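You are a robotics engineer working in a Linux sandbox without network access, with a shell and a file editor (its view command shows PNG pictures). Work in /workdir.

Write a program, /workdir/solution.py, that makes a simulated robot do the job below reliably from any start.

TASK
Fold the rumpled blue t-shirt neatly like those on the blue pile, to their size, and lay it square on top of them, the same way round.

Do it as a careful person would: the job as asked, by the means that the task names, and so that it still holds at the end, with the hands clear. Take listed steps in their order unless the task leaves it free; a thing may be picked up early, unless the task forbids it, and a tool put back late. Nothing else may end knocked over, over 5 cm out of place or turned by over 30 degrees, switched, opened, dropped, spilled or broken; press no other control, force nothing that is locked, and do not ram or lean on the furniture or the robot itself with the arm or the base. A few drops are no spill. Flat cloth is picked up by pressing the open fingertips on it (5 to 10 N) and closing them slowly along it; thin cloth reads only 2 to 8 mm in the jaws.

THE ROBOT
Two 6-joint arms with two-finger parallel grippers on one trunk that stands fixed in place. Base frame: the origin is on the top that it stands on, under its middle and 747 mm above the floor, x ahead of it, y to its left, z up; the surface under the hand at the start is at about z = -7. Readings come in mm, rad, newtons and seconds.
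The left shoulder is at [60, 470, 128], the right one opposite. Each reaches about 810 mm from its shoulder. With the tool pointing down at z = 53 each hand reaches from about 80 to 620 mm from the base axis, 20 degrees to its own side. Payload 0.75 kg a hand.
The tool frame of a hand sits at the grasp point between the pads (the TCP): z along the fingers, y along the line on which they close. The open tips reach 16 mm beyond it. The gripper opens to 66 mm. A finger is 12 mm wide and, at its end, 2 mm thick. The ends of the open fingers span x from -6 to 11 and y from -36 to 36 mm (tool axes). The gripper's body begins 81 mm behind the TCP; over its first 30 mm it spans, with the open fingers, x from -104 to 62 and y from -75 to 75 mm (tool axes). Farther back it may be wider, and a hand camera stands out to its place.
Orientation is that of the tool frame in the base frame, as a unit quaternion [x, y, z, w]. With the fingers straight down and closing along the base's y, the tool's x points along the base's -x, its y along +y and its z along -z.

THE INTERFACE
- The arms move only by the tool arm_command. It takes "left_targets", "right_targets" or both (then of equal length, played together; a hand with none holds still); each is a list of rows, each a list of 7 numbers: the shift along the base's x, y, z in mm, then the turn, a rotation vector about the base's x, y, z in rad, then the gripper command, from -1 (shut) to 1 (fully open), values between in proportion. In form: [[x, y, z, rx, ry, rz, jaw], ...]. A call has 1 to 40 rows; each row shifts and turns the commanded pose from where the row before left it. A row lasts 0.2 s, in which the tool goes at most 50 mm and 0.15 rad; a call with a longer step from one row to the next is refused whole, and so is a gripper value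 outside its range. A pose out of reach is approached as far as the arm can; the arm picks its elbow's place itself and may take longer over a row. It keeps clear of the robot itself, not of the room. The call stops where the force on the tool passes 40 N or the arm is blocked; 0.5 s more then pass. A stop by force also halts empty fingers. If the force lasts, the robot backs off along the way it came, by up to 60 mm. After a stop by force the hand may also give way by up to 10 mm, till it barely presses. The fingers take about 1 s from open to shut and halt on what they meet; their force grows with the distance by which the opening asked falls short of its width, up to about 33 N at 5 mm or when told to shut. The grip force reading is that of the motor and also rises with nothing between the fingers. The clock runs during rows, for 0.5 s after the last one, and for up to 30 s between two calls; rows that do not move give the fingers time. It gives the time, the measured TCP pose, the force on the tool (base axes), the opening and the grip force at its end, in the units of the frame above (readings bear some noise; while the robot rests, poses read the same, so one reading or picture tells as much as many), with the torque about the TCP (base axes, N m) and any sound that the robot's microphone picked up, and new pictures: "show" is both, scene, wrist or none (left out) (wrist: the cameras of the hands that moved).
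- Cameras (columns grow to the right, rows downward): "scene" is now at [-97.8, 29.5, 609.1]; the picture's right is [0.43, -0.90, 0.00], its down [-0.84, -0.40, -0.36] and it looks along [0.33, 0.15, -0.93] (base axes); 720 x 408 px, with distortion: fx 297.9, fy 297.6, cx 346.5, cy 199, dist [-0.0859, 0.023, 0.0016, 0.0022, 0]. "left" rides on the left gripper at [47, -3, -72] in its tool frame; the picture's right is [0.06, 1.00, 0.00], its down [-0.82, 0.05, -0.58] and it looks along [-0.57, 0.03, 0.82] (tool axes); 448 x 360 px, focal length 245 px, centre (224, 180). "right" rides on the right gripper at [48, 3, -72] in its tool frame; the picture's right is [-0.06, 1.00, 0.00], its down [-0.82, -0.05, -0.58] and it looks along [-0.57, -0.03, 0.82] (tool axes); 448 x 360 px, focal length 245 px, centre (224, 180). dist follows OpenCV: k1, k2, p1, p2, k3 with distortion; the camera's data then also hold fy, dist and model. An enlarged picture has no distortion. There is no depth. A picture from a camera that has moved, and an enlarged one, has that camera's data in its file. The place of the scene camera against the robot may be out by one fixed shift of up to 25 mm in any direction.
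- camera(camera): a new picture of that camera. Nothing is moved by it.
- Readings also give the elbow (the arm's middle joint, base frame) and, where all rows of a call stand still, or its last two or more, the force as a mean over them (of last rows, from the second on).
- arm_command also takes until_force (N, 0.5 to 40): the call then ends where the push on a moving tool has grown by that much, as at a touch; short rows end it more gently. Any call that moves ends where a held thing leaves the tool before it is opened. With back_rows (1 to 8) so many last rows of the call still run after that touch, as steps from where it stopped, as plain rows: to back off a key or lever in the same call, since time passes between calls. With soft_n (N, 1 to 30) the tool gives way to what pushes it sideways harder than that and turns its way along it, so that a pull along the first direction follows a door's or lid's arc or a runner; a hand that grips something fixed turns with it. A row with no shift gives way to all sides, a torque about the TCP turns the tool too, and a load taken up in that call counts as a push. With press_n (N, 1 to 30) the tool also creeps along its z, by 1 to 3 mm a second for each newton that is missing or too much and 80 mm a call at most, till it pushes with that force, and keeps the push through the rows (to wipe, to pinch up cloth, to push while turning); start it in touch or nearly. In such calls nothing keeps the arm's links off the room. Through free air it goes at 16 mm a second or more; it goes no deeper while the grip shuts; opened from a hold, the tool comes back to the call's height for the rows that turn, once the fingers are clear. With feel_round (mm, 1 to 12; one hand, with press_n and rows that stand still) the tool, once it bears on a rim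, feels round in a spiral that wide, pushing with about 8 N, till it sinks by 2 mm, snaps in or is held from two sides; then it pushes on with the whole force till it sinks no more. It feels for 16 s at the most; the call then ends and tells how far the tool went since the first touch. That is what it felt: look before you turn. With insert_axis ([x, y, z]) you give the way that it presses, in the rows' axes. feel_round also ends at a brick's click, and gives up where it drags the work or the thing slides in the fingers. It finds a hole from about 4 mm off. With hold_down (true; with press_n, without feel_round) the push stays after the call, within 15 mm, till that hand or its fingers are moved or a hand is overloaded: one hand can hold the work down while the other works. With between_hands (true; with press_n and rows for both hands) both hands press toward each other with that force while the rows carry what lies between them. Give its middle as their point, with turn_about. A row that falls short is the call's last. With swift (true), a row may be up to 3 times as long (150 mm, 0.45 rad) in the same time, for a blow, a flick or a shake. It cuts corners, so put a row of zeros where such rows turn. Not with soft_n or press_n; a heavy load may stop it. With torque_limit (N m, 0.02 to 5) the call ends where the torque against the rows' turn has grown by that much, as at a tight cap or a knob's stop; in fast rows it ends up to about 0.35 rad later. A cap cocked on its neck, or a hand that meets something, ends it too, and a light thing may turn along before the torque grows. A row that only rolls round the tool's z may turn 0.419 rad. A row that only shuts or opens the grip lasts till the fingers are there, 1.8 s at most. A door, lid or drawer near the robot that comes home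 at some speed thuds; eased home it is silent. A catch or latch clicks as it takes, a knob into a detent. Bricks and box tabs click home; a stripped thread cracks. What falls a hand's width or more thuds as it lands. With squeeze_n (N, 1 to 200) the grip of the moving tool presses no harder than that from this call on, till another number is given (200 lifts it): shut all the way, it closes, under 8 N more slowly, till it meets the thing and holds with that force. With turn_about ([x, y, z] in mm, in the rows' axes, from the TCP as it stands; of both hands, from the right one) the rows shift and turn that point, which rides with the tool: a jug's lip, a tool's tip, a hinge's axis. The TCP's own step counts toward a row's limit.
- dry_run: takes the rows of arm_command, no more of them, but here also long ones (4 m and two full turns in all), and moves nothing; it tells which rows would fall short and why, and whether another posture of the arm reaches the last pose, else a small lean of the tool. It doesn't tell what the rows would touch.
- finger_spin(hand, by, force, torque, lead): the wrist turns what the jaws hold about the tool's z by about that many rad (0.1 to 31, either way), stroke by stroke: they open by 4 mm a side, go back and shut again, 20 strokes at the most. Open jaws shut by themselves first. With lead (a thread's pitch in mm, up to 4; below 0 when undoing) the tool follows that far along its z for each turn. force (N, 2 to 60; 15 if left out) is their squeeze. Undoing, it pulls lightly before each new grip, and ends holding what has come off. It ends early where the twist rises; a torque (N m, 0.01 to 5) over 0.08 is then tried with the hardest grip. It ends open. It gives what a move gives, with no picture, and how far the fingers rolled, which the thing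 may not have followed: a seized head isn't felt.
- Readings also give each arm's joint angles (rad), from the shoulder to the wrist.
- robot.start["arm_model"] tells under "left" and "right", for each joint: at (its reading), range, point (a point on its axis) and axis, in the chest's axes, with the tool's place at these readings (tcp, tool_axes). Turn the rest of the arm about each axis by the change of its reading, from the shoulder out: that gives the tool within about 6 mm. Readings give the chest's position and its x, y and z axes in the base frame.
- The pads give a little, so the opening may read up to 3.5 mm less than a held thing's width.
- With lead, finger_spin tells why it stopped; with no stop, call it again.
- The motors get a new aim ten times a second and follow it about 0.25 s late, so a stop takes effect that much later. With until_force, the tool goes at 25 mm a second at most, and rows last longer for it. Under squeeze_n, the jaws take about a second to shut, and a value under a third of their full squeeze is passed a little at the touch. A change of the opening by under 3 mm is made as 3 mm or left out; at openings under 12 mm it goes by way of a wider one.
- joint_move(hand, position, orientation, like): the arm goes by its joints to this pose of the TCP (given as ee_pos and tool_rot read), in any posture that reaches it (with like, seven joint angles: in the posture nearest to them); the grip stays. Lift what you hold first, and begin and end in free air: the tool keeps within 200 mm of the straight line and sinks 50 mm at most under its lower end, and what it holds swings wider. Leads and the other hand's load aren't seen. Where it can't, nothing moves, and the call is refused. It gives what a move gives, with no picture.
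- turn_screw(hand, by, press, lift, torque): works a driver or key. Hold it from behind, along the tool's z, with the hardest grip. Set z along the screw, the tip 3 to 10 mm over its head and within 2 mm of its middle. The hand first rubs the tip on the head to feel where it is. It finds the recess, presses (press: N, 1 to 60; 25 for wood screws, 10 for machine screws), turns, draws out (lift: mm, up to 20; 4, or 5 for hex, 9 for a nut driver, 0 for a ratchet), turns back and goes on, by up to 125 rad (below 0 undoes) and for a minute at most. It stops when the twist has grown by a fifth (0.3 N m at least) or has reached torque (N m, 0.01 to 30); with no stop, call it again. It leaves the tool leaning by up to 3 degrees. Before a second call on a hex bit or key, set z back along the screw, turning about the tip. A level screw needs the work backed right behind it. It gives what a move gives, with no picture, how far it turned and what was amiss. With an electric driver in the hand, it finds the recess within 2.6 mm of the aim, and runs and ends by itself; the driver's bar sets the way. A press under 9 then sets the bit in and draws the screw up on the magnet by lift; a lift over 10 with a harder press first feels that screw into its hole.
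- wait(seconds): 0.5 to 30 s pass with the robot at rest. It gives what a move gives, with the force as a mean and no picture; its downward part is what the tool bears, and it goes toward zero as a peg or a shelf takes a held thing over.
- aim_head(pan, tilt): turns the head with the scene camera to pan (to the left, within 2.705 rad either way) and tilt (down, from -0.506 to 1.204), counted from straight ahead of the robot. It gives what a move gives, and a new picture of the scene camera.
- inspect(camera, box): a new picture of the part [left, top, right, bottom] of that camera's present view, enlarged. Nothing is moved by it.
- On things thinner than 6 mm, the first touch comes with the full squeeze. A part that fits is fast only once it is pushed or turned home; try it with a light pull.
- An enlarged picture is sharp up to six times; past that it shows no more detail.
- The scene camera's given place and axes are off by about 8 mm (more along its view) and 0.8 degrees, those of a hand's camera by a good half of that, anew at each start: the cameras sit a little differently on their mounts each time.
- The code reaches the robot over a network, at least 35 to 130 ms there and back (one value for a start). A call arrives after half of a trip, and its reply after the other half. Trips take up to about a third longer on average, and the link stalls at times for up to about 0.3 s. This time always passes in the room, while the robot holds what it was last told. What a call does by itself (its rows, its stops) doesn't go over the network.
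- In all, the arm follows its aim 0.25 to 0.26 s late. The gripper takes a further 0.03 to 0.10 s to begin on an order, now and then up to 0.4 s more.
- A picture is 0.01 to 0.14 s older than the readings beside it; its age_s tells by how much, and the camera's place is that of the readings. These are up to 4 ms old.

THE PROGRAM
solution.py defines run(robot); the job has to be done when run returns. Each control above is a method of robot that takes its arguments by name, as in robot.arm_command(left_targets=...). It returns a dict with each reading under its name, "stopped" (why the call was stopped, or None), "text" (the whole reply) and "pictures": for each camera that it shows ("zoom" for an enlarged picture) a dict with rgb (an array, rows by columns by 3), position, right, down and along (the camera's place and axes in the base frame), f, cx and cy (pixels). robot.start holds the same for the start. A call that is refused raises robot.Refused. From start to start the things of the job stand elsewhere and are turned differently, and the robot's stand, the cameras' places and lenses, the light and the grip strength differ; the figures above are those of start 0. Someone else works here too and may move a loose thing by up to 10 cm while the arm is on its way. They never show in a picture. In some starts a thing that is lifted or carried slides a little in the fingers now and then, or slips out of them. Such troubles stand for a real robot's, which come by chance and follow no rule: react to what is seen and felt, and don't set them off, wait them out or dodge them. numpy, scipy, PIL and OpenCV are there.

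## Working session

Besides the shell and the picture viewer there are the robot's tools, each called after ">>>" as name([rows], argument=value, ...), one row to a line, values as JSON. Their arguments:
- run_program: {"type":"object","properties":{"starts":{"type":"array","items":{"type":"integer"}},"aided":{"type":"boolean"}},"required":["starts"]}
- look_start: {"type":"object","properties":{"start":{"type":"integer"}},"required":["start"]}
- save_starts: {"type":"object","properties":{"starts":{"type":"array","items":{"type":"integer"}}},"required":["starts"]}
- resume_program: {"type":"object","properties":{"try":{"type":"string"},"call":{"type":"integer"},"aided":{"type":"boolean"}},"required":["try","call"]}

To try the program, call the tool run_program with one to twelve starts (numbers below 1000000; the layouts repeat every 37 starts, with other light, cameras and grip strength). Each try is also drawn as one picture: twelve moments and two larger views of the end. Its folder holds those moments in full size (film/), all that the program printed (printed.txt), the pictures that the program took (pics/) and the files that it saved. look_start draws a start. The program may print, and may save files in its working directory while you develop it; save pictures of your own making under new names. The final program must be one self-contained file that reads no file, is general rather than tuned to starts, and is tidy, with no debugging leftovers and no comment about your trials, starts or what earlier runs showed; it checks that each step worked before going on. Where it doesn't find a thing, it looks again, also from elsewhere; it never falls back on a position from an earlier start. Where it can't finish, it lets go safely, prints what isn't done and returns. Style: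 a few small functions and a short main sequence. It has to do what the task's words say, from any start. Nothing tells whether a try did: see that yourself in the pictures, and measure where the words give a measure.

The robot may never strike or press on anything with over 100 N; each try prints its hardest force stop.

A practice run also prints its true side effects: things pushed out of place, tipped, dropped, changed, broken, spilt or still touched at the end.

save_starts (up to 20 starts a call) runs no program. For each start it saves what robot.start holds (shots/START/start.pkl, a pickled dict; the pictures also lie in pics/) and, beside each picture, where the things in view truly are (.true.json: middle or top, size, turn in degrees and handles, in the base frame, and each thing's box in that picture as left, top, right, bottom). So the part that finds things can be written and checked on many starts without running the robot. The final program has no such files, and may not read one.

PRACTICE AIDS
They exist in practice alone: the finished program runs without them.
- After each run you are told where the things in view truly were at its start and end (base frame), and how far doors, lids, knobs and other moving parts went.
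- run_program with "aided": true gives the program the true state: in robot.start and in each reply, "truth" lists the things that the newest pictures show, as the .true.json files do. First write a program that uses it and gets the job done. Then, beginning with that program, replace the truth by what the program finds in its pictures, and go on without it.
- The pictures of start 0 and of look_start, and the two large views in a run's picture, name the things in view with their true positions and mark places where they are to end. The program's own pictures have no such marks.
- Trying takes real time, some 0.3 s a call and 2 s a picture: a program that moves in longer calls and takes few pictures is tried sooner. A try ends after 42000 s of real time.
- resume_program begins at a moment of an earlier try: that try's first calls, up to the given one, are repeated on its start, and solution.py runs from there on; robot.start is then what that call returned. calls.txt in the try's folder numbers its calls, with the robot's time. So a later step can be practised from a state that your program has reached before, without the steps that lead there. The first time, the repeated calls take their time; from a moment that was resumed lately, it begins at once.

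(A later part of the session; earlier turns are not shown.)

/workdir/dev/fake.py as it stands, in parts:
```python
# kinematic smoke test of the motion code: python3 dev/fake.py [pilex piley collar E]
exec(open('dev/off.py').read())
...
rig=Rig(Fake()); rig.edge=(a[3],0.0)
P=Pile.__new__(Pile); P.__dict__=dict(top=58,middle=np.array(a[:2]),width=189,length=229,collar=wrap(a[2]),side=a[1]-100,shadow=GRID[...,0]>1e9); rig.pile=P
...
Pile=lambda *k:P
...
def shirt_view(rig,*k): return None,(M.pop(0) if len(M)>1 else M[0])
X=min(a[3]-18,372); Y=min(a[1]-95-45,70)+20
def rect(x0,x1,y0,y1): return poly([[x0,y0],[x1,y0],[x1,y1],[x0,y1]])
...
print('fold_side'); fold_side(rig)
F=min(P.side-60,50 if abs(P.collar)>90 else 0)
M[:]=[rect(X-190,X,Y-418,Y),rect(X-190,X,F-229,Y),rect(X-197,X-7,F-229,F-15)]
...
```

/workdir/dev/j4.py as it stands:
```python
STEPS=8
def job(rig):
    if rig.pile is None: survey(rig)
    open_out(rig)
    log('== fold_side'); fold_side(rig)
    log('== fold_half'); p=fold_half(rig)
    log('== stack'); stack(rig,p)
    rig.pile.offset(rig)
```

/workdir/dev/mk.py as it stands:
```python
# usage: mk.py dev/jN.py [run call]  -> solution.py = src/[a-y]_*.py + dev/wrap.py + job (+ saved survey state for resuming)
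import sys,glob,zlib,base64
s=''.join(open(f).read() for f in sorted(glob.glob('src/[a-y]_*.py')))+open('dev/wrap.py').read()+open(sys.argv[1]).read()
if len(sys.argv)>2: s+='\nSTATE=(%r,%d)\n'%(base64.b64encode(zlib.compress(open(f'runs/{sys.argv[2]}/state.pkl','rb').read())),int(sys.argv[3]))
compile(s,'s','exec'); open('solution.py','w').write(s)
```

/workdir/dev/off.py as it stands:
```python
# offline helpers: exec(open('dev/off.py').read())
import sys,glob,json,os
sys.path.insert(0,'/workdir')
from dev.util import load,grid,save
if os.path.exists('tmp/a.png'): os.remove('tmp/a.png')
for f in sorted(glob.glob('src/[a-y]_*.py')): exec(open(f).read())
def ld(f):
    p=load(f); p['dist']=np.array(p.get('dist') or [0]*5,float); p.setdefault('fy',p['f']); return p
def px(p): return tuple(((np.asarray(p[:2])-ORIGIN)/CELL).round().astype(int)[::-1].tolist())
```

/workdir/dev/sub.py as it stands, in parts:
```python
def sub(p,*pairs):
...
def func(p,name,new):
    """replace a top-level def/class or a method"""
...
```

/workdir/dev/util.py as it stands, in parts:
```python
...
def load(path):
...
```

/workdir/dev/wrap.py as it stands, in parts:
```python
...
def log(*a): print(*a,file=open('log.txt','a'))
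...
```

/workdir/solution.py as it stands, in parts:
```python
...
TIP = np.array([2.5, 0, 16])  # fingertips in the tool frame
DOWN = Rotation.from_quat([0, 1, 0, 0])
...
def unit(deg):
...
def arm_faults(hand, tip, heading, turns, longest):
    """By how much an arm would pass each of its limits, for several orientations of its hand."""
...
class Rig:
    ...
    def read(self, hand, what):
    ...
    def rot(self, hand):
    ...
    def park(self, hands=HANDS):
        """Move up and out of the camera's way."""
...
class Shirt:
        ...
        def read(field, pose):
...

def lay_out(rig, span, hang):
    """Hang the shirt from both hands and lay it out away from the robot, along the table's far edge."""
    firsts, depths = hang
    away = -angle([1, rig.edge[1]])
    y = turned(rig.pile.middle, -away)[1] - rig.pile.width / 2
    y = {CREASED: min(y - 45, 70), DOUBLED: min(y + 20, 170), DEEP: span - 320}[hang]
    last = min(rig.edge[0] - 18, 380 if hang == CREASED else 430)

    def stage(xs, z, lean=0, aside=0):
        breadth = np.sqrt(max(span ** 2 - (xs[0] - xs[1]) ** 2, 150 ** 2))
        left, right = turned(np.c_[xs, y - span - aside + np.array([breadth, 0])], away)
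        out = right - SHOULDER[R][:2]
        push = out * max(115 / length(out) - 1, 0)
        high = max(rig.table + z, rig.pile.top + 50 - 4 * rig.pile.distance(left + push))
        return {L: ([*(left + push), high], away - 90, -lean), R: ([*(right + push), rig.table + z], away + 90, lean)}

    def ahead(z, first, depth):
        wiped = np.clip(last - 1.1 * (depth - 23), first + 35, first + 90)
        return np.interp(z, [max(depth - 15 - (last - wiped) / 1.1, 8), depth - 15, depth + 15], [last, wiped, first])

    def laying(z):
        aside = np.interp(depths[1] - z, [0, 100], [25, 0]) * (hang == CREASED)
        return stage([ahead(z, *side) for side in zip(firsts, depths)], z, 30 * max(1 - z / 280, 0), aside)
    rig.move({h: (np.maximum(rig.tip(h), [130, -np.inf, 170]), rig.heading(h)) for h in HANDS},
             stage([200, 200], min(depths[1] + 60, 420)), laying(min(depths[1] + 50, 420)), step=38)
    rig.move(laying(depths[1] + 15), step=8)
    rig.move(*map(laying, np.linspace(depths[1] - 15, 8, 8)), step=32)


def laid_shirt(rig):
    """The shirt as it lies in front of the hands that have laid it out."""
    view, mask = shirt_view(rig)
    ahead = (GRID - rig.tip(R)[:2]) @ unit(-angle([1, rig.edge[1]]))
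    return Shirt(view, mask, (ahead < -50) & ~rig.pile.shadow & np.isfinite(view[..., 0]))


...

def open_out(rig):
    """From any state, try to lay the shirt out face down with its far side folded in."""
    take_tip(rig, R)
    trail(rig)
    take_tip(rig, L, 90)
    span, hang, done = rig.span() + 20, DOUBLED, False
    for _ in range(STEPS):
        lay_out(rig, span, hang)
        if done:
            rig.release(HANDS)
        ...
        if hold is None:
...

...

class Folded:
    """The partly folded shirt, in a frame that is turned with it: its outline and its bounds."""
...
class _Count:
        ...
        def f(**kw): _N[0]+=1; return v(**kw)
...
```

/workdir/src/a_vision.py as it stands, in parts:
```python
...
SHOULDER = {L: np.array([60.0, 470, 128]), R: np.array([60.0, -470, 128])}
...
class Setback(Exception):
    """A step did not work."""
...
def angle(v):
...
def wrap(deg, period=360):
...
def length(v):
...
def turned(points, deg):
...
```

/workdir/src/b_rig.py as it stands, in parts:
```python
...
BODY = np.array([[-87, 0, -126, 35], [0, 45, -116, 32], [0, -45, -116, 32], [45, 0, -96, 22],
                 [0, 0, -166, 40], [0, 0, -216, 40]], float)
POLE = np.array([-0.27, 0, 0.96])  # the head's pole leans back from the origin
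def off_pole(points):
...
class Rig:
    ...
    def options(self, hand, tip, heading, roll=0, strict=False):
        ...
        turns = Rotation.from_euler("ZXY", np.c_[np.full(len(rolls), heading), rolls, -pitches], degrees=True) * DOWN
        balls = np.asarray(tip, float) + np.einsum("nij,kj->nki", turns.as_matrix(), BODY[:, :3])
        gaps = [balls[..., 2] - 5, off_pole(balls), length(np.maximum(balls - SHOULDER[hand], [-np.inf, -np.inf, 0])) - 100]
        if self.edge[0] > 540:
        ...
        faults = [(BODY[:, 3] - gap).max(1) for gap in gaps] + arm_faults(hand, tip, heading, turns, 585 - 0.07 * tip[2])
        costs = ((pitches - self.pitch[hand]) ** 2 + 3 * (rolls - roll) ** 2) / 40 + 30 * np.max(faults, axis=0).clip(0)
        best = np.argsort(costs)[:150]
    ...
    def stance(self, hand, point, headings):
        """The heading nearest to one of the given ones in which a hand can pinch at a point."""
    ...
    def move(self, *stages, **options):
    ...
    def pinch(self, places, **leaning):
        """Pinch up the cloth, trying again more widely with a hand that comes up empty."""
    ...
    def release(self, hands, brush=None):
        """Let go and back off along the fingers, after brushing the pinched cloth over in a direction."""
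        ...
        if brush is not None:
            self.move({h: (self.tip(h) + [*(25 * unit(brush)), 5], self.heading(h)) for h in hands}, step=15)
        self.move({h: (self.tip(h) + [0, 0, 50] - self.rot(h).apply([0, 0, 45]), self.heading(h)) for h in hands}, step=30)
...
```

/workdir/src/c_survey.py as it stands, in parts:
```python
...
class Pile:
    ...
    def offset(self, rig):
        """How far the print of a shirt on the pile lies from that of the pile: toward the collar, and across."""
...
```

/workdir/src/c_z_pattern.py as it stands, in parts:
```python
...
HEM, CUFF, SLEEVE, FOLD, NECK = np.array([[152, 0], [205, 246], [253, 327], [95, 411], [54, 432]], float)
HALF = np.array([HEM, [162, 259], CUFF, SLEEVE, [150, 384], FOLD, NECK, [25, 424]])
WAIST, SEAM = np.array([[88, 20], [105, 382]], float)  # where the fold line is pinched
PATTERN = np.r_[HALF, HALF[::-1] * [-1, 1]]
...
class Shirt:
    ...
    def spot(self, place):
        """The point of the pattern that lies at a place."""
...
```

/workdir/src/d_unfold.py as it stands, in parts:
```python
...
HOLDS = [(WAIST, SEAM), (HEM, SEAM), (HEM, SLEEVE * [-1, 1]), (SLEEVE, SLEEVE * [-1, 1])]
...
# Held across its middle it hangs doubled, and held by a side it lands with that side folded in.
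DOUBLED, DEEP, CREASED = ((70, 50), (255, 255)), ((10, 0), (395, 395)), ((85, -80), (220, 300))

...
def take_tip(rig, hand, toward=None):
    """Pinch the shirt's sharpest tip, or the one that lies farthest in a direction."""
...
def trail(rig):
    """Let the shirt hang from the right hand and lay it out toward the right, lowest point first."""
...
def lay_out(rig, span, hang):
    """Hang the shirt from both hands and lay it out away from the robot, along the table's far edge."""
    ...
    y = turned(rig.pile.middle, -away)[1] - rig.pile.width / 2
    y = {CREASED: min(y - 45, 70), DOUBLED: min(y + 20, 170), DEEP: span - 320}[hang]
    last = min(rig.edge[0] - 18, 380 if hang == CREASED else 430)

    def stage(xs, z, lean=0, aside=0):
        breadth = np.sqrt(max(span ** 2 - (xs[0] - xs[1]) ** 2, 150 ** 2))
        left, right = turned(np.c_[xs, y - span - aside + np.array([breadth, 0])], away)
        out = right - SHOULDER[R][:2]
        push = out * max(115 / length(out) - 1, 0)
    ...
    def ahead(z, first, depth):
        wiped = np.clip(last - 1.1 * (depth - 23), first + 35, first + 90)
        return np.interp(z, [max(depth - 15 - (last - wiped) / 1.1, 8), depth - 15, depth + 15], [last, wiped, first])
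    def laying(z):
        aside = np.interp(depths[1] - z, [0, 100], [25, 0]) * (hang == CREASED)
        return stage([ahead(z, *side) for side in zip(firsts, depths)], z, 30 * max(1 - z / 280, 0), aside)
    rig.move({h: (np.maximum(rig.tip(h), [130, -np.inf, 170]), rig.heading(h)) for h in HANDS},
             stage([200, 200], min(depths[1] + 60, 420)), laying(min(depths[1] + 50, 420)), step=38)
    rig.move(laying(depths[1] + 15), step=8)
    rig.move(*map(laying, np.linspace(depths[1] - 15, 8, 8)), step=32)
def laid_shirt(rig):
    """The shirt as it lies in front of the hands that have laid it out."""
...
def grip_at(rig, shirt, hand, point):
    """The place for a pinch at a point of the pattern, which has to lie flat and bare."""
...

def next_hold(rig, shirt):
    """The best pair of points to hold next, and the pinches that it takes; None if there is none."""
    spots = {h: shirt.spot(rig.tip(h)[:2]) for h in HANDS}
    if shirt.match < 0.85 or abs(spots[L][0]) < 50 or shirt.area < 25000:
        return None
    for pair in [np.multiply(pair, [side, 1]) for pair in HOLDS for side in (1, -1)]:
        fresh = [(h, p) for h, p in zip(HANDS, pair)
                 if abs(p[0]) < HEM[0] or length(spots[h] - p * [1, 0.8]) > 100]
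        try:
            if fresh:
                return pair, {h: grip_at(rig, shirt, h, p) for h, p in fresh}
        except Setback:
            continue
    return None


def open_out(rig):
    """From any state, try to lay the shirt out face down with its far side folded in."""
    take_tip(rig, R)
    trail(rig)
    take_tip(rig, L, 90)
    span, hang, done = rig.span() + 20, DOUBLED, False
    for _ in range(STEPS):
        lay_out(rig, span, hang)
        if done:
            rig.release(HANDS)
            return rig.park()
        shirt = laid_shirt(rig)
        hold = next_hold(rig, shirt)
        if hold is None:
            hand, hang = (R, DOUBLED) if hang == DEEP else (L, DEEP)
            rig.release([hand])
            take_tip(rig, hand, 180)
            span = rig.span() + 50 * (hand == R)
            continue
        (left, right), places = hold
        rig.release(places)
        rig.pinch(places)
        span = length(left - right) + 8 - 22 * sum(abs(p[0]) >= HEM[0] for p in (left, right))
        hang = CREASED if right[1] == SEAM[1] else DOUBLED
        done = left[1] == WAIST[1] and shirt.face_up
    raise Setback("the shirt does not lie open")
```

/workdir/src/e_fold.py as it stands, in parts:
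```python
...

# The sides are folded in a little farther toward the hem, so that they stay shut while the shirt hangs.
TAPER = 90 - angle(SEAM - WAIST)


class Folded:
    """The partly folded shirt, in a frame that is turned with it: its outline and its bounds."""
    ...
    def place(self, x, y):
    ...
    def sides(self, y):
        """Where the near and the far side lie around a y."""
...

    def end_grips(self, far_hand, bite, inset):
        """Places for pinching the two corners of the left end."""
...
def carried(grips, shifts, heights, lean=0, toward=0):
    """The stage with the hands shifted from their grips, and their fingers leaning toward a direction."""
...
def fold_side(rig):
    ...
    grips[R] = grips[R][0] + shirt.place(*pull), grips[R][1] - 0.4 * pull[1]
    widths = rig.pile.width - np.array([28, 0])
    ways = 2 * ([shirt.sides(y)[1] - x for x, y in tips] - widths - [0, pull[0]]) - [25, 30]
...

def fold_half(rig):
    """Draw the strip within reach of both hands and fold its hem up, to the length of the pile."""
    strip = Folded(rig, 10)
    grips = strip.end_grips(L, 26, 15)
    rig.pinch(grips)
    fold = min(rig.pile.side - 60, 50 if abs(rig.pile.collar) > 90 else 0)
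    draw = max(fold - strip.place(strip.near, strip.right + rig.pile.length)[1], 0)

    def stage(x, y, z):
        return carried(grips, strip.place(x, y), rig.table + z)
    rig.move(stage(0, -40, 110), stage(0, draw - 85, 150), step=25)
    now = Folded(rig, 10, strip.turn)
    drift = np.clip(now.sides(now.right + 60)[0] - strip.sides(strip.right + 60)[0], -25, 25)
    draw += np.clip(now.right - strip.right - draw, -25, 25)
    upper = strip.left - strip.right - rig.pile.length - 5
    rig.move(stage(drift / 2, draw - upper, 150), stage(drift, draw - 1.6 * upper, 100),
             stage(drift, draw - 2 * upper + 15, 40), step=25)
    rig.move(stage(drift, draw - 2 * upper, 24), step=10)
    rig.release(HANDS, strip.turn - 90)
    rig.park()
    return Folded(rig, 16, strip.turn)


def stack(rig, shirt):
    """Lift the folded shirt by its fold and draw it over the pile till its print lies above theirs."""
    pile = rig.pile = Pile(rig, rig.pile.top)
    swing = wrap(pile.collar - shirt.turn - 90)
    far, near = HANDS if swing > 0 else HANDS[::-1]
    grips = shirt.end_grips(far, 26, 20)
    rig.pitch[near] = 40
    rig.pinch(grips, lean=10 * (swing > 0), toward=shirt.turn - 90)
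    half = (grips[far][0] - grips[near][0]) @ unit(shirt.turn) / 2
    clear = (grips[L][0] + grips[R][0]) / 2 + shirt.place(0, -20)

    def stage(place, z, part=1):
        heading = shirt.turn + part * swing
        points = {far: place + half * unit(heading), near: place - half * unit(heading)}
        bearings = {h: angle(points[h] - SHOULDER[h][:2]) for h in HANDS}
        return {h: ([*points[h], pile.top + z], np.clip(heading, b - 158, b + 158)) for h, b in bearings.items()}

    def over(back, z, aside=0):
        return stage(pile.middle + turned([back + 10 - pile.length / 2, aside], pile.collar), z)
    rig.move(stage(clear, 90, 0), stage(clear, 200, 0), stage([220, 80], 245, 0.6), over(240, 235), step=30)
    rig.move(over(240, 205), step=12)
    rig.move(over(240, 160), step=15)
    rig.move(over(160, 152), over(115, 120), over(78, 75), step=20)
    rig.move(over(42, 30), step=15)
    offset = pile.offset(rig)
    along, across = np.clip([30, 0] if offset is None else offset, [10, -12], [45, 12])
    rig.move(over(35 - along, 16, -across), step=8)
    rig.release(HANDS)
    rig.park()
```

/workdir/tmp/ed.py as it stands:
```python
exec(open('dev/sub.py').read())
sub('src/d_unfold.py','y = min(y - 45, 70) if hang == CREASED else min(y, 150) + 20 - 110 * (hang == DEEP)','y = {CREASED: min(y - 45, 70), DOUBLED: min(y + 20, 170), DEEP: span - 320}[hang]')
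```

```bash
cd /workdir && cat > dev/j6.py <<'EOF'
def job(rig):
    rig.park()
    out=[]; rng=np.random.default_rng(0)
    def dry(hand,tip,turn):
        via=np.array([170-min(tip[0],100),0,0])
        p=np.array(tip,float)-turn.apply(TIP)-rig.read(hand,'ee_pos')
        rows=[[*(p+via),*(turn*rig.rot(hand).inv()).as_rotvec(),0.2],[*(-via),0,0,0,0.2]]
        r=rig.robot.dry_run(**{hand+'_targets':[list(map(float,x)) for x in rows]})
        out.append((hand,np.array(tip),turn.as_quat(),r['text']))
    while len(out)<900:
        tip=np.r_[rng.uniform(65,160)*unit(rng.uniform(0,115)),rng.choice([-3,70,70,120,200,290])]
        hand=L if tip[2]<0 else R
        heading=rng.uniform(-180,10) if hand==L else rng.uniform(50,150)
        turn=Rotation.from_euler("ZXY",[[heading,rng.uniform(-45,45),-rng.uniform(-30 if hand==L else 0,60)]],degrees=True)*DOWN
        if max(f[0] for f in arm_faults(hand,tip,heading,turn,575)[:4])<0: dry(hand,tip,turn[0])
    _pk.dump(out,open('dry.pkl','wb'))
EOF
python3 dev/mk.py dev/j6.py && tail -3 solution.py
```

```text
        turn=Rotation.from_euler("ZXY",[[heading,rng.uniform(-45,45),-rng.uniform(-30 if hand==L else 0,60)]],degrees=True)*DOWN
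        if max(f[0] for f in arm_faults(hand,tip,heading,turn,575)[:4])<0: dry(hand,tip,turn[0])
    _pk.dump(out,open('dry.pkl','wb'))
```

>>> run_program(starts=[40], aided=true)

```text
start 40: the program ran to its end; ended at 122 s after 901 calls; force stops 0; side effects: none; picture: runs/035_start40/film.png
truly, at the start (base frame, mm): rumpled blue t-shirt middle [228.0, -202.0, 24.0], its own corners (two of the hem, then the upper outer ends) [[209.0, -200.0, 0.0], [257.0, -247.0, 0.0], [288.0, -276.0, 4.0], [145.0, -148.0, 0.0]], the middle of its top edge [259.0, -313.0, 0.0], 24% lying open; folded blue t-shirt middle [240.0, 218.0, 51.0], turned 91.0 degrees; folded blue t-shirt middle [227.0, 218.0, 29.0], turned 92.0 degrees; folded blue t-shirt middle [235.0, 215.0, 9.0], turned 89.0 degrees
truly, at the end (base frame, mm): rumpled blue t-shirt middle [228.0, -202.0, 24.0], its own corners (two of the hem, then the upper outer ends) [[209.0, -200.0, 0.0], [257.0, -247.0, 0.0], [288.0, -276.0, 4.0], [145.0, -148.0, 0.0]], the middle of its top edge [259.0, -313.0, 0.0], 24% lying open; folded blue t-shirt middle [240.0, 218.0, 51.0], turned 91.0 degrees; folded blue t-shirt middle [227.0, 218.0, 29.0], turned 92.0 degrees; folded blue t-shirt middle [235.0, 215.0, 9.0], turned 89.0 degrees
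```

```bash
cd /workdir && cat > tmp/dry.py <<'EOF'
exec(open('dev/off.py').read())
import pickle,re,collections
d=pickle.load(open('runs/035_start40/dry.pkl','rb'))
c=collections.Counter(re.sub(r'[-\d.]+','N',x[3])[:230] for x in d)
for k,v in c.most_common(6): print(v,k)
print([x[3] for x in d if 'short' in x[3]][:2])
EOF
python3 tmp/dry.py
```

```text
554 every row is in reach
178 right hand would fall short: row N (row N: the arm would meet the robot's body; short by N mm and N rad; no clear posture reaches the last pose from here; it does with the tool turned by [N, N, N] rad about the base axes)
63 right hand would fall short: row N (row N: the arm would meet the robot's body; short by N mm and N rad; no clear posture reaches the last pose from here)
38 left hand would fall short: row N (row N: the arm would meet the robot's body; short by N mm and N rad; no clear posture reaches the last pose from here; it does with the tool turned by [N, N, N] rad about the base axes)
17 left hand would fall short: row N (row N: the arm would meet the robot's body; short by N mm and N rad; no clear posture reaches the last pose from here)
14 right hand would fall short: row N (row N: the arm would meet the robot's body; short by N mm and N rad; another posture of the arm reaches the last pose)
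["right hand would fall short: row 2 (row 2: the arm would meet the robot's body; short by 54.0 mm and 0.0 rad; no clear posture reaches the last pose from here)", "right hand would fall short: row 2 (row 2: the arm would meet the robot's body; short by 12.0 mm and 0.0 rad; no clear posture reaches the last pose from here; it does with the tool turned by [-0.244, -0.087, 0.017] rad about the base axes)"]
```

```bash
cd /workdir && cat > tmp/dry.py <<'EOF'
exec(open('dev/off.py').read())
import pickle,re
from scipy.optimize import differential_evolution as de
d=pickle.load(open('runs/035_start40/dry.pkl','rb'))
d=[x for x in d if 'every row' in x[3] or "robot's body" in x[3]]
tip=np.array([x[1] for x in d]); rot=Rotation.from_quat([x[2] for x in d]); bad=np.array(['short' in x[3] for x in d]); al=rot.apply([0,0,1])
hd=np.degrees(np.arctan2(*rot.apply([0,1,0])[:,1::-1].T))-90
fa=np.array([arm_faults(x[0],x[1],h,Rotation.from_quat([x[2]]),600)[4][0] for x,h in zip(d,hd)])
balls=tip[:,None]+np.einsum("nij,kj->nki", rot.as_matrix(), BODY[:, :3])
cur=np.maximum((BODY[:,3]-off_pole(balls)).max(1),fa)
for z in (-3,70,120,200,290):
    m=tip[:,2]==z; print(z,m.sum(),'bad',bad[m].sum(),'missed',(bad&m&(cur<0)).sum(),'false',(~bad&m&(cur>0)).sum(), 'worst miss',cur[bad&m].min().round(),'worst false',cur[~bad&m].max().round())
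    for back in (0,16,50,80):
        r=length((tip-back*al)[:,:2]); k=m&(cur<0)
        print('   back',back,'max bad r',np.sort(r[k&bad])[-3:].round(),'min good',np.sort(r[k&~bad])[:3].round())
EOF
python3 tmp/dry.py
```

```text
-3 178 bad 66 missed 7 false 10 worst miss -36.0 worst false 23.0
   back 0 max bad r [121. 137. 159.] min good [67. 69. 70.]
   back 16 max bad r [116. 132. 150.] min good [72. 75. 76.]
   back 50 max bad r [109. 121. 133.] min good [79. 92. 93.]
   back 80 max bad r [114. 120. 123.] min good [ 90.  99. 103.]
70 321 bad 134 missed 7 false 34 worst miss -13.0 worst false 39.0
   back 0 max bad r [80. 82. 82.] min good [66. 66. 67.]
   back 16 max bad r [75. 76. 76.] min good [68. 70. 70.]
   back 50 max bad r [69. 69. 71.] min good [68. 73. 76.]
   back 80 max bad r [72. 76. 81.] min good [67. 79. 81.]
120 154 bad 65 missed 0 false 17 worst miss 10.0 worst false 27.0
   back 0 max bad r [] min good [66. 72. 72.]
   back 16 max bad r [] min good [70. 71. 74.]
   back 50 max bad r [] min good [62. 69. 71.]
   back 80 max bad r [] min good [65. 67. 70.]
200 145 bad 43 missed 0 false 9 worst miss 13.0 worst false 17.0
   back 0 max bad r [] min good [66. 69. 70.]
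   back 16 max bad r [] min good [59. 67. 67.]
   back 50 max bad r [] min good [51. 61. 61.]
   back 80 max bad r [] min good [50. 52. 63.]
290 78 bad 14 missed 0 false 5 worst miss 19.0 worst false 27.0
   back 0 max bad r [] min good [67. 67. 69.]
   back 16 max bad r [] min good [60. 64. 65.]
   back 50 max bad r [] min good [47. 52. 54.]
   back 80 max bad r [] min good [39. 42. 44.]
```

```bash
cd /workdir && cat >> tmp/dry.py <<'EOF'
print()
m=bad&(cur<0)
for i in np.where(m)[0]: print(d[i][0],tip[i].round(),round(hd[i]),al[i].round(2),round(cur[i]),re.findall(r'row \d: .*?(\d+\.\d) mm',d[i][3]), (length(balls[i,:,:2])-BODY[:,3]).round(), balls[i,:,2].round())
EOF
python3 tmp/dry.py | tail -15
```

```text
left [24. 80. -3.] -65 [-0.54  0.11 -0.83] -12 ['17.0'] [ 81. 117.  39. 106.  89. 111.] [ 77.  73. 115.  90. 136. 177.]
right [-17.  81.  70.] -220 [-0.77  0.33 -0.55] -4 ['6.0'] [ 76.  15.  91.  49.  74. 109.] [202. 152. 115.  90. 161. 188.]
right [33. 73. 70.] -234 [-0.44  0.62 -0.65] -7 ['8.0'] [ 33.  22.  92.  71.  70. 102.] [218. 145. 146.  98. 178. 210.]
right [28. 66. 70.] -226 [-0.41  0.46 -0.79] -5 ['7.0'] [28. 15. 84. 70. 56. 80.] [223. 160. 163. 118. 201. 240.]
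right [61. 55. 70.] -261 [-0.18  0.85 -0.5 ] -5 ['9.0'] [ 48.  31.  99.  70.  85. 122.] [208. 132. 124.  79. 153. 178.]
left [92. 78. -3.] -37 [-0.01  0.54 -0.84] -6 ['14.0'] [134.  94.  39.  50.  55.  62.] [ 77. 115.  74.  91. 136. 178.]
left [51. 42. -3.] -104 [-0.62  0.29 -0.73] -36 ['12.0'] [ 91. 123.  60. 115. 113. 145.] [ 80.  51. 112.  72. 118. 155.]
left [150.  51.  -3.] -46 [ 0.76 -0.41 -0.5 ] 0 ['27.0'] [ 43. 124.  47. 119.  82. 101.] [124.  76.  34.  12.  80. 105.]
left [-38.  84.  -3.] -117 [ 0.38 -0.18 -0.91] -5 ['177.0'] [ 93.  66. 139. 130. 112. 132.] [110. 121.  83.  85. 147. 193.]
left [27. 68. -3.] -170 [-0.21 -0.35 -0.91] -19 ['9.0'] [ 73.  56. 124. 116.  99. 120.] [134. 117.  89.  73. 149. 194.]
left [ 11. 137.  -3.] 7 [-0.39  0.39 -0.83] -12 ['8.0'] [144. 108.  48.  65.  64.  68.] [ 76. 115.  73.  90. 135. 177.]
right [-25.  62.  70.] -216 [-0.82  0.07 -0.57] -12 ['6.0'] [ 93.  22.  91.  49.  81. 118.] [192. 163. 110.  99. 165. 194.]
right [59. 33. 70.] -242 [-0.19  0.82 -0.54] -13 ['8.0'] [ 17.  61.  93.  97.  97. 135.] [204. 117. 149.  88. 160. 187.]
right [12. 72. 70.] -246 [-0.63  0.61 -0.49] -8 ['6.0'] [ 85.  20.  88.  45.  79. 118.] [190. 151. 102.  86. 151. 175.]
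```

```bash
cd /workdir && python3 - <<'EOF'
s=open('tmp/dry.py').read().split("fa=np")[0]
exec(s)
balls=tip[:,None]+np.einsum("nij,kj->nki", rot.as_matrix(), BODY[:, :3])
for h,r,rp in ((0,0,50),(60,58,48),(90,58,48),(60,66,48),(40,70,46),(75,55,46)):
    def off_pole(points):
        return np.minimum(length(points - (points @ POLE)[..., None] * POLE) - rp, length(np.maximum(points-[0,0,h],[-np.inf,-np.inf,0]))-r)
    fa=np.array([arm_faults(x[0],x[1],h_,Rotation.from_quat([x[2]]),600)[4][0] for x,h_ in zip(d,hd)])
    cur=np.max([(BODY[:,3]-off_pole(balls)).max(1),fa,30-off_pole(tip)],0)
    print(h,r,rp,[(z,(bad&(tip[:,2]==z)&(cur<0)).sum(),(~bad&(tip[:,2]==z)&(cur>0)).sum()) for z in (-3,70,120,200,290)].__repr__().replace('np.int64',''))
EOF
```

```text
0 0 50 [(-3, (5), (26)), (70, (5), (37)), (120, (0), (17)), (200, (0), (9)), (290, (0), (5))]
60 58 48 [(-3, (1), (36)), (70, (0), (60)), (120, (0), (15)), (200, (0), (5)), (290, (0), (5))]
90 58 48 [(-3, (1), (43)), (70, (0), (73)), (120, (0), (24)), (200, (0), (5)), (290, (0), (5))]
60 66 48 [(-3, (0), (42)), (70, (0), (75)), (120, (0), (20)), (200, (0), (5)), (290, (0), (5))]
40 70 46 [(-3, (0), (42)), (70, (0), (65)), (120, (0), (14)), (200, (0), (3)), (290, (0), (5))]
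75 55 46 [(-3, (1), (37)), (70, (0), (59)), (120, (0), (17)), (200, (0), (3)), (290, (0), (5))]
```

```bash
cd /workdir && python3 - <<'EOF'
import re
s=open('runs/033_start42/solution.py').read()
i=s.index('DOUBLED'); print(s[i-300:s.index('def nip')])
print(s[s.index('def lay_out'):s.index('def laid_shirt')])
print(s[s.index('def open_out'):s.index('class Folded')])
EOF
python3 dev/tops.py 8 0.58 033_start42:2:6 033_start58:2:6 033_start39:2:6 034_start42:2:6 034_start45:2:6 034_start43:2:6
```

```text
Traceback (most recent call last):
  File "<stdin>", line 3, in <module>
ValueError: substring not found
```

View /workdir/tmp/a.png

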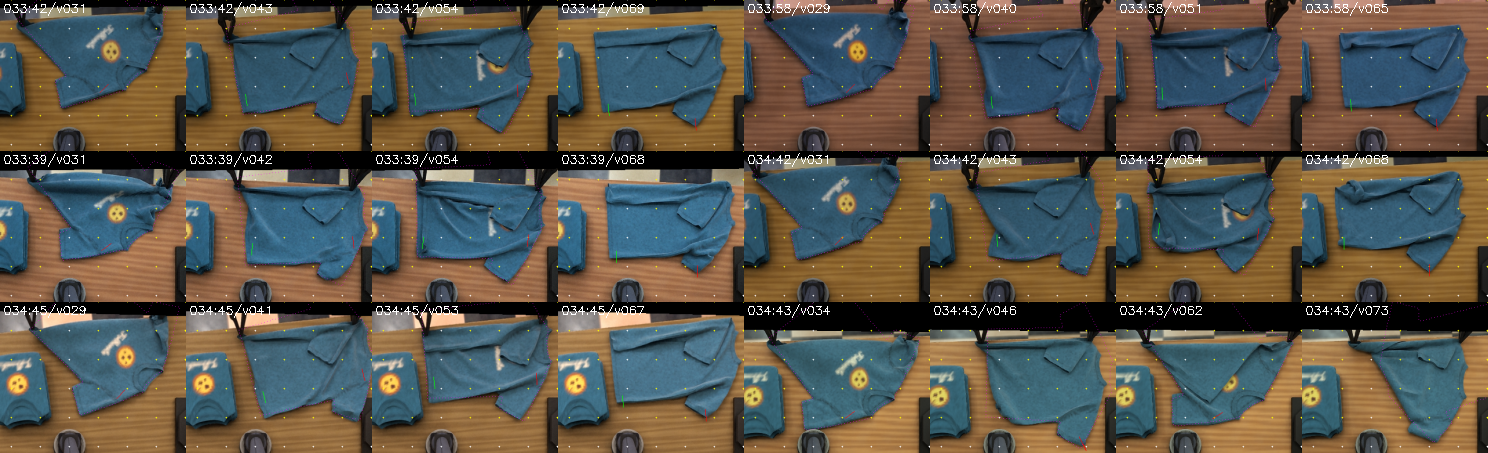

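```bash
cd /workdir && python3 - <<'EOF'
s=open('runs/033_start42/solution.py').read()
print(s[s.index('def lay_out'):s.index('def laid_shirt')])
print(s[s.index('def open_out'):s.index('class Folded')][-900:])
EOF
```

```text
def lay_out(rig, span, crease=False):
    """Hang the shirt from both hands and lay it out away from the robot, along the table's far edge.

    With crease, the hands hold a side of the shirt, which comes to lie folded in.
    """
    away = -angle([1, rig.edge[1]])
    y = turned(rig.pile.middle, -away)[1] - rig.pile.width / 2
    y = min(y - 45, 70) if crease else min(y, 150) + 20 - 0.8 * np.clip(480 - span, 0, 150)
    last = min(rig.edge[0] - 18, 372 if crease else 430)
    firsts, depths = ([70, -40], [235, 305]) if crease else ([70, 50], [255, 255]) if span > 440 else ([0, 0], [400, 400])

    def stage(xs, z, lean=0):
        left, right = turned(np.c_[xs, [y, y - span]], away)
        out = right - SHOULDER[R][:2]
        push = out * max(115 / length(out) - 1, 0)
        high = max(rig.table + z, rig.pile.top + 50 - 4 * rig.pile.distance(left + push))
        return {L: ([*(left + push), high], away - 90, -lean), R: ([*(right + push), rig.table + z], away + 90, lean)}

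    def ahead(z, first, depth):
        wiped = np.clip(last - 1.1 * (depth - 23), first + 35, first + 75)
        return np.interp(z, [max(depth - 15 - (last - wiped) / 1.1, 8), depth - 15, depth + 15], [last, wiped, first])

    def laying(z):
        return stage([ahead(z, *side) for side in zip(firsts, depths)], z, 30 * max(1 - z / 280, 0))
    rig.move({h: (np.maximum(rig.tip(h), [130, -np.inf, 170]), rig.heading(h)) for h in HANDS},
             stage([210, 210], depths[1] + 60), laying(depths[1] + 50), step=38)
    rig.move(laying(depths[1] + 20), step=8)
    rig.move(*map(laying, np.linspace(depths[1] - 15, 8, 8)), step=32)



the shirt out face down with its far side folded in."""
    take_tip(rig, R)
    trail(rig)
    take_tip(rig, L, 90)
    lay_out(rig, length(rig.tip(L) - rig.tip(R)) + 15)
    for _ in range(STEPS):
        shirt = laid_shirt(rig)
        hold = next_hold(rig, shirt)
        if hold is None:
            rig.release([L])
            take_tip(rig, L, 180)
            lay_out(rig, length(rig.tip(L) - rig.tip(R)))
            continue
        (left, right), places = hold
        rig.release(places)
        rig.pinch(places)
        lay_out(rig, length(left - right) + 5 - 20 * sum(abs(p[0]) >= HEM[0] for p in (left, right)), right[1] == SEAM[1])
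        if left[1] == WAIST[1] and shirt.face_up:
            rig.release(HANDS)
            return rig.park()
    raise Setback("the shirt does not lie open")


# ---------------------------------------------------------------- folding and stacking
```

```bash
cd /workdir && python3 dev/end.py 290 -3 '034_start39' '034_start45' '033_start42' '033_start58' '034_start58'
```

```text
(no output)
```

View /workdir/tmp/a.png

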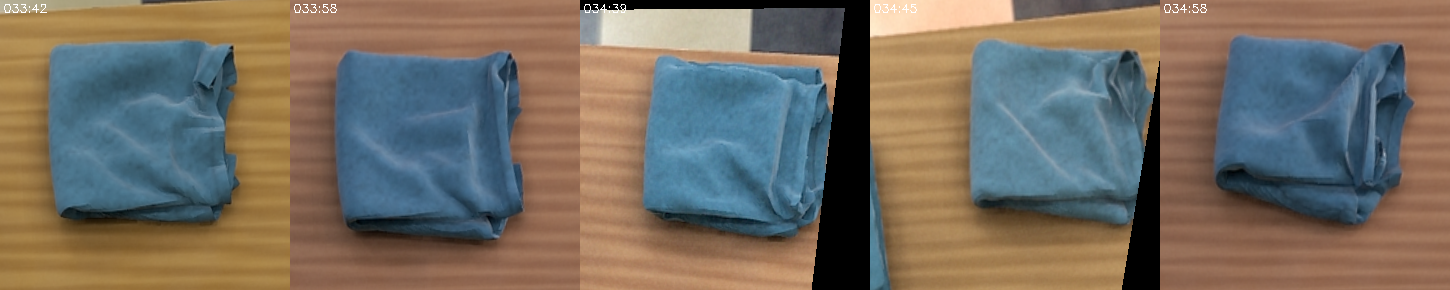

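```bash
cd /workdir && python3 - <<'EOF'
exec(open('dev/sub.py').read())
func('src/b_rig.py','off_pole','''
def off_pole(points):
    """Distance from the head's pole and from the turret at its foot."""
    return np.minimum(length(points - (points @ POLE)[..., None] * POLE) - 48, off_column(points, [0, 0, 60]) - 58)
''')
sub('src/b_rig.py','def off_pole(points):','''def off_column(points, top):
    return length(np.maximum(points - top, [-np.inf, -np.inf, 0]))


def off_pole(points):''',
'length(np.maximum(balls - SHOULDER[hand], [-np.inf, -np.inf, 0])) - 100','off_column(balls, SHOULDER[hand]) - 100',
'''        balls = np.asarray(tip, float) + np.einsum''','''        tip = np.asarray(tip, float)
        balls = tip + np.einsum''',
'''30 * np.max(faults, axis=0).clip(0)''','''30 * fault''',
'''        costs = ((pitches''','''        fault = np.max(faults, axis=0).clip(max(26 - off_pole(tip), 0))
        costs = ((pitches''',
'[*(25 * unit(brush)), 5]','[*(38 * unit(brush)), 3]')
sub('src/c_z_pattern.py','[[88, 20]','[[103, 20]')
sub('src/d_unfold.py','''DOUBLED, DEEP, CREASED = ((70, 50), (255, 255)), ((10, 0), (395, 395)), ((85, -80), (220, 300))''',
'''DOUBLED, DEEP = ((70, 50), (255, 255)), ((10, 0), (395, 395))
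CORNERED, CREASED = ((40, -40), (275, 305)), ((70, -40), (235, 305))''',
'''    y = {CREASED: min(y - 45, 70), DOUBLED: min(y + 20, 170), DEEP: span - 320}[hang]
    last = min(rig.edge[0] - 18, 380 if hang == CREASED else 430)
''','''    y = {DOUBLED: min(y + 20, 170), DEEP: span - 320}.get(hang, min(y - 55, 70))
    last = min(rig.edge[0] - 10, 375) if hang == CREASED else min(rig.edge[0] + 45, 400 if hang == CORNERED else 430)
''',
'''    def stage(xs, z, lean=0, aside=0):
        breadth = np.sqrt(max(span ** 2 - (xs[0] - xs[1]) ** 2, 150 ** 2))
        left, right = turned(np.c_[xs, y - span - aside + np.array([breadth, 0])], away)
''','''    def stage(xs, z, lean=0):
        left, right = turned(np.c_[xs, [y, y - span]], away)
''','first + 90)','first + 75)',
'''        aside = np.interp(depths[1] - z, [0, 100], [25, 0]) * (hang == CREASED)
''','','0), aside)','0))','laying(depths[1] + 15), step=8','laying(depths[1] + 20), step=8')
func('src/d_unfold.py','next_hold','''
def next_hold(rig, shirt):
    """The best pair of points to hold next, and the pinches that it takes; None if there is none."""
    spots = {h: shirt.spot(rig.tip(h)[:2]) for h in HANDS}
    if shirt.match < 0.85 or abs(spots[L][0]) < 40 or shirt.area < 25000:
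        return None
    for pair in [np.multiply(pair, [side, 1]) for pair in HOLDS for side in (1, -1)]:
        fresh = [(h, p) for h, p in zip(HANDS, pair)
                 if abs(p[0]) < HEM[0] or length(spots[h] - p * [0.85, 0.95]) > 95]
        try:
            places = {h: grip_at(rig, shirt, h, p) for h, p in fresh}
        except Setback:
            continue
        left, right = [places[h][0] if h in places else rig.tip(h) for h in HANDS]
        if places and left[1] > right[1]:
            return pair, places
    return None
''')
func('src/d_unfold.py','open_out','''
def open_out(rig):
    """From any state, try to lay the shirt out face down with its far side folded in."""
    take_tip(rig, R)
    trail(rig)
    take_tip(rig, L, 90)
    hand, span, hang, face_down = L, rig.span() + 20, DOUBLED, False
    for _ in range(STEPS):
        lay_out(rig, span, hang)
        shirt = laid_shirt(rig)
        if face_down and shirt.match > 0.8:
            rig.release(HANDS)
            return rig.park()
        hold, face_down = next_hold(rig, shirt), False
        if hold is None:
            hand = L if hand == R or shirt.area < 27000 else R
            rig.release([hand])
            take_tip(rig, hand, 180 if hand == L or hang == DEEP else -135)
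            span, hang = (rig.span(), DEEP) if hand == L else (rig.span() + 50, DOUBLED)
            continue
        (left, right), places = hold
        rig.release(places)
        rig.pinch(places)
        hand, span = L, length(left - right) + 6 - 21 * sum(abs(p[0]) >= HEM[0] for p in (left, right))
        hang = CREASED if left[1] == WAIST[1] else CORNERED if right[1] == SEAM[1] else DOUBLED
        face_down = hang == CREASED and shirt.face_up
    raise Setback("the shirt does not lie open")
''')
sub('src/e_fold.py','''# The sides are folded in a little farther toward the hem, so that they stay shut while the shirt hangs.
TAPER = 90 - angle(SEAM - WAIST)


''','',' - TAPER','','np.array([28, 0])','np.array([8, 4])')
func('src/e_fold.py','end_grips','''
    def end_grips(self, rig, end, far_hand, bite, inset):
        """Places for pinching the two corners of the left (1) or the right (-1) end."""
        near, far = self.sides(self.left - 30 if end > 0 else self.right + 55)
        grips = {}
        for hand in HANDS:
            x = far - inset if hand == far_hand else near + inset
            point = self.place(x, end * (max(end * self.edge[np.abs(self.edge[:, 0] - x) < 6, 1]) + 20 - bite))
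            grips[hand] = point, rig.stance(hand, point, [self.turn])
        return grips
''')
func('src/e_fold.py','fold_half','''
def fold_half(rig):
    """Draw the strip up to the pile, within reach of both hands, and fold its hem up to the shoulders."""
    strip = Folded(rig, 10)
    grips = strip.end_grips(rig, 1, L, 23, 16)
    rig.pinch(grips)
    upper = (strip.left - strip.right) / 2 - 18
    draw = max(min(rig.pile.side - 30, 110) - strip.place(strip.near, strip.left - upper)[1], 0)

    def stage(x, y, z):
        return carried(grips, strip.place(x, y), rig.table + z)
    rig.move(stage(0, -50, 120), stage(0, draw - 135, 190), step=25)
    now = Folded(rig, 10, strip.turn)
    drift = np.clip(now.sides(now.right + 60)[0] - strip.sides(strip.right + 60)[0], -25, 25)
    draw += np.clip(now.right - strip.right - draw, -35, 35)
    rig.move(stage(drift / 2, draw - upper, 165), stage(drift, draw - 1.6 * upper, 110),
             stage(drift, draw - 2 * upper + 15, 42), step=25)
    rig.move(stage(drift, draw - 2 * upper, 24), step=10)
    rig.release(HANDS, strip.turn - 90)
    rig.park()
    return Folded(rig, 16, strip.turn)
''')
func('src/e_fold.py','stack','''
def stack(rig, shirt):
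    """Lift the folded shirt by its hem and shoulders, and lay it over onto the pile, fold first."""
    pile = rig.pile = Pile(rig, rig.pile.top)
    swing = wrap(pile.collar - shirt.turn - 90)
    far, near = HANDS if swing > 0 else HANDS[::-1]
    grips = shirt.end_grips(rig, -1, far, BITE, 20)
    rig.pitch = {near: 40, far: 15}
    rig.pinch(grips)
    half = turned(grips[far][0] - grips[near][0], -shirt.turn) / 2
    clear = (grips[L][0] + grips[R][0]) / 2 + shirt.place(0, 80)

    def stage(place, z, part=1):
        across = turned(half, shirt.turn + part * swing)
        points = {far: place + across, near: place - across}
        bearings = {h: angle(points[h] - SHOULDER[h][:2]) for h in HANDS}
        return {h: ([*points[h], pile.top + z], np.clip(grips[h][1] + part * swing, b - 158, b + 158))
                for h, b in bearings.items()}

    def over(back, z):
        return stage(pile.middle + (pile.length / 2 - 15 - BITE - back) * unit(pile.collar), z)
    rig.move(stage(clear, 80, 0), step=25)
    shirt_view(rig)
    rig.move(stage(clear, 200, 0), stage([230, 100], 235, 0.6), over(205, 230), step=30)
    rig.move(over(205, 195), step=12)
    rig.move(over(205, 165), step=15)
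    pile.offset(rig)
    rig.move(over(135, 150), over(85, 115), over(45, 70), step=20)
    rig.move(over(15, 32), step=15)
    rig.move(over(0, 16), step=8)
    pile.offset(rig)
    rig.release(HANDS, pile.collar)
    rig.park()
''')
sub('dev/j4.py','def job(rig):\n','''BITE=30
def job(rig):
    global BITE
    BITE=(30,38)[int(abs(rig.robot.start['left_ee_pos'][0])*10)%2]; log('BITE',BITE)
''')
sub('dev/fake.py',"F=min(P.side-60,50 if abs(P.collar)>90 else 0)","F=min(P.side-30,110); BITE=30","a[1]-95-45","a[1]-95-55")
EOF
python3 dev/fake.py 176 163 186 420 | sed -n '/fold_half/,/^lay/p'
```

```text
fold_half
   l [358, 29, 110] h-0 r0 p-0 c0 | r [196, 29, 110] h-0 r0 p15 c6
   l [358, 29, 44] h-0 r0 p-6 c1 | r [196, 29, 44] h-0 r0 p12 c4
   l [358, 29, 8] h-0 r0 p-6 c1 | r [196, 29, 8] h-0 r0 p12 c4
   l [358, -21, 123] h-0 r-10 p3 c8 | r [196, -21, 123] h-0 r5 p12 c5
   l [358, 86, 193] h-0 r0 p-0 c0 | r [196, 86, 193] h-0 r15 p21 c28
   l [358, 28, 168] h-0 r-5 p3 c2 | r [196, 28, 168] h-0 r0 p15 c6
   l [358, -85, 113] h-0 r-20 p12 c34 | r [196, -85, 113] h-0 r5 p15 c8
   l [358, -146, 45] h-0 r-25 p24 c61 | r [196, -146, 45] h-0 r5 p21 c13
   l [358, -161, 27] h-0 r-30 p18 c76 | r [196, -161, 27] h-0 r0 p18 c8
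   l [358, -199, 30] h0 r-40 p27 c138 | r [196, -199, 30] h0 r5 p18 c10
   l [338, -173, 111] h-0 r-40 p12 c124 | r [182, -203, 123] h-0 r0 p3 c0
   l [338, -173, 150] h-0 r-40 p30 c142 | r [182, -203, 150] h-0 r5 p12 c5
   l [300, 480, 240] h-45 r0 p-0 c0 | r [300, -480, 240] h45 r0 p-0 c0
stack
   l [346, -186, 113] h-40 r0 p54 c38 | r [194, -186, 113] h-0 r0 p39 c0
   l [346, -186, 48] h-40 r0 p48 c27 | r [194, -186, 48] h-0 r0 p39 c0
   l [346, -186, 11] h-40 r0 p45 c22 | r [194, -186, 11] h-0 r0 p39 c0
   l [346, -106, 138] h-40 r-5 p30 c8 | r [194, -106, 138] h-0 r0 p39 c0
   l [346, -106, 258] h-40 r-5 p48 c29 | r [194, -106, 258] h-0 r0 p39 c0
   l [271, 164, 293] h18 r0 p15 c0 | r [189, 36, 293] h58 r0 p39 c0
   l [303, 253, 288] h56 r0 p15 c0 | r [319, 102, 288] h96 r0 p54 c5
   l [303, 253, 253] h56 r0 p15 c0 | r [319, 102, 253] h96 r0 p48 c2
   l [303, 253, 223] h56 r0 p15 c0 | r [319, 102, 223] h96 r0 p42 c0
   l [233, 245, 208] h56 r0 p15 c0 | r [249, 94, 208] h96 r0 p39 c0
   l [183, 240, 173] h56 r0 p15 c0 | r [199, 89, 173] h96 r0 p39 c0
   l [144, 236, 128] h56 r0 p15 c0 | r [160, 85, 128] h96 r0 p39 c0
   l [114, 233, 90] h56 r0 p15 c0 | r [130, 82, 90] h96 r0 p39 c0
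   l [99, 231, 74] h56 r0 p15 c0 | r [115, 80, 74] h96 r0 p39 c0
   l [61, 227, 77] h56 r0 p15 c0 | r [77, 76, 77] h96 r0 p39 c0
   l [55, 218, 170] h56 r0 p15 c0 | r [80, 48, 162] h96 r0 p39 c0
   l [55, 218, 170] h56 r0 p-3 c0 | r [80, 48, 162] h96 r0 p9 c2
   l [300, 480, 240] h-45 r0 p-0 c0 | r [300, -480, 240] h45 r0 p-0 c0
lay
```

```bash
cd /workdir && for a in "237 298 183 480" "135 229 3 636" "49 183 183 332"; do echo "== $a"; python3 dev/fake.py $a | sed -n '/fold_half/,/^lay/p' | awk 'NR==4||NR==6||NR==10||NR==18||NR==21||NR==22||NR==24||NR==29||NR==30||NR==31'; done
```

```text
== 237 298 183 480
   l [358, 87, 8] h-0 r0 p-6 c1 | r [196, 87, 8] h-0 r0 p12 c4
   l [358, 164, 193] h-0 r0 p-0 c0 | r [196, 164, 193] h-0 r35 p15 c98
   l [358, -85, 27] h-0 r-15 p6 c18 | r [196, -85, 27] h-0 r5 p12 c5
   l [346, -110, 11] h-10 r0 p36 c11 | r [194, -110, 11] h-0 r0 p57 c51
   l [273, 163, 293] h46 r0 p15 c0 | r [187, 37, 293] h56 r0 p39 c0
   l [368, 381, 288] h83 r0 p15 c0 | r [376, 229, 288] h93 r-70 p66 c1024
   l [368, 381, 223] h83 r0 p15 c0 | r [376, 229, 223] h93 r-70 p63 c381
   l [164, 370, 74] h83 r0 p15 c0 | r [172, 218, 74] h93 r0 p39 c0
   l [126, 368, 77] h83 r-0 p21 c1 | r [134, 216, 77] h93 r0 p39 c0
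   l [124, 352, 169] h83 r0 p15 c0 | r [135, 188, 162] h93 r0 p39 c0
== 135 229 3 636
   l [358, 87, 8] h-0 r0 p-6 c1 | r [196, 87, 8] h-0 r0 p12 c4
   l [358, 153, 193] h-0 r0 p-0 c0 | r [196, 153, 193] h0 r35 p3 c92
   l [358, -95, 27] h-0 r-15 p12 c20 | r [196, -95, 27] h0 r5 p18 c10
   l [194, -120, 11] h-10 r0 p39 c0 | r [346, -120, 11] h-0 r0 p15 c0
   l [183, 160, 293] h-62 r0 p39 c0 | r [277, 40, 293] h-52 r25 p-21 c79
   l [-4, 298, 288] h-97 r5 p24 c8 | r [4, 146, 288] h-63 r10 p-45 c98
   l [-4, 298, 223] h-97 r5 p24 c8 | r [4, 146, 223] h-63 r10 p-33 c65
   l [200, 309, 74] h-97 r0 p39 c0 | r [208, 157, 74] h-81 r5 p-24 c40
   l [238, 311, 77] h-97 r0 p39 c0 | r [246, 159, 77] h-81 r5 p-27 c46
   l [242, 339, 162] h-97 r0 p39 c0 | r [246, 138, 167] h-81 r10 p-30 c58
== 49 183 183 332
   l [300, 49, 7] h-0 r0 p-6 c1 | r [138, 49, 7] h-0 r0 p12 c4
   l [300, 106, 193] h-0 r0 p-0 c0 | r [138, 106, 193] h-0 r20 p9 c32
   l [300, -141, 27] h-0 r-20 p12 c34 | r [138, -141, 27] h-0 r5 p15 c8
   l [290, -166, 11] h-30 r0 p39 c14 | r [134, -166, 11] h-0 r0 p45 c1
   l [274, 165, 293] h26 r0 p15 c0 | r [186, 35, 293] h56 r0 p39 c0
   l [180, 268, 288] h63 r0 p15 c0 | r [188, 112, 288] h93 r0 p42 c0
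   l [180, 268, 223] h63 r0 p15 c0 | r [188, 112, 223] h93 r0 p39 c0
   l [-24, 257, 74] h46 r-5 p0 c8 | r [-16, 101, 74] h93 r25 p15 c62
   l [-62, 255, 77] h46 r5 p30 c8 | r [-54, 99, 77] h93 r40 p3 c154
   l [-76, 237, 166] h46 r0 p15 c0 | r [-25, 99, 161] h93 r20 p15 c46
```

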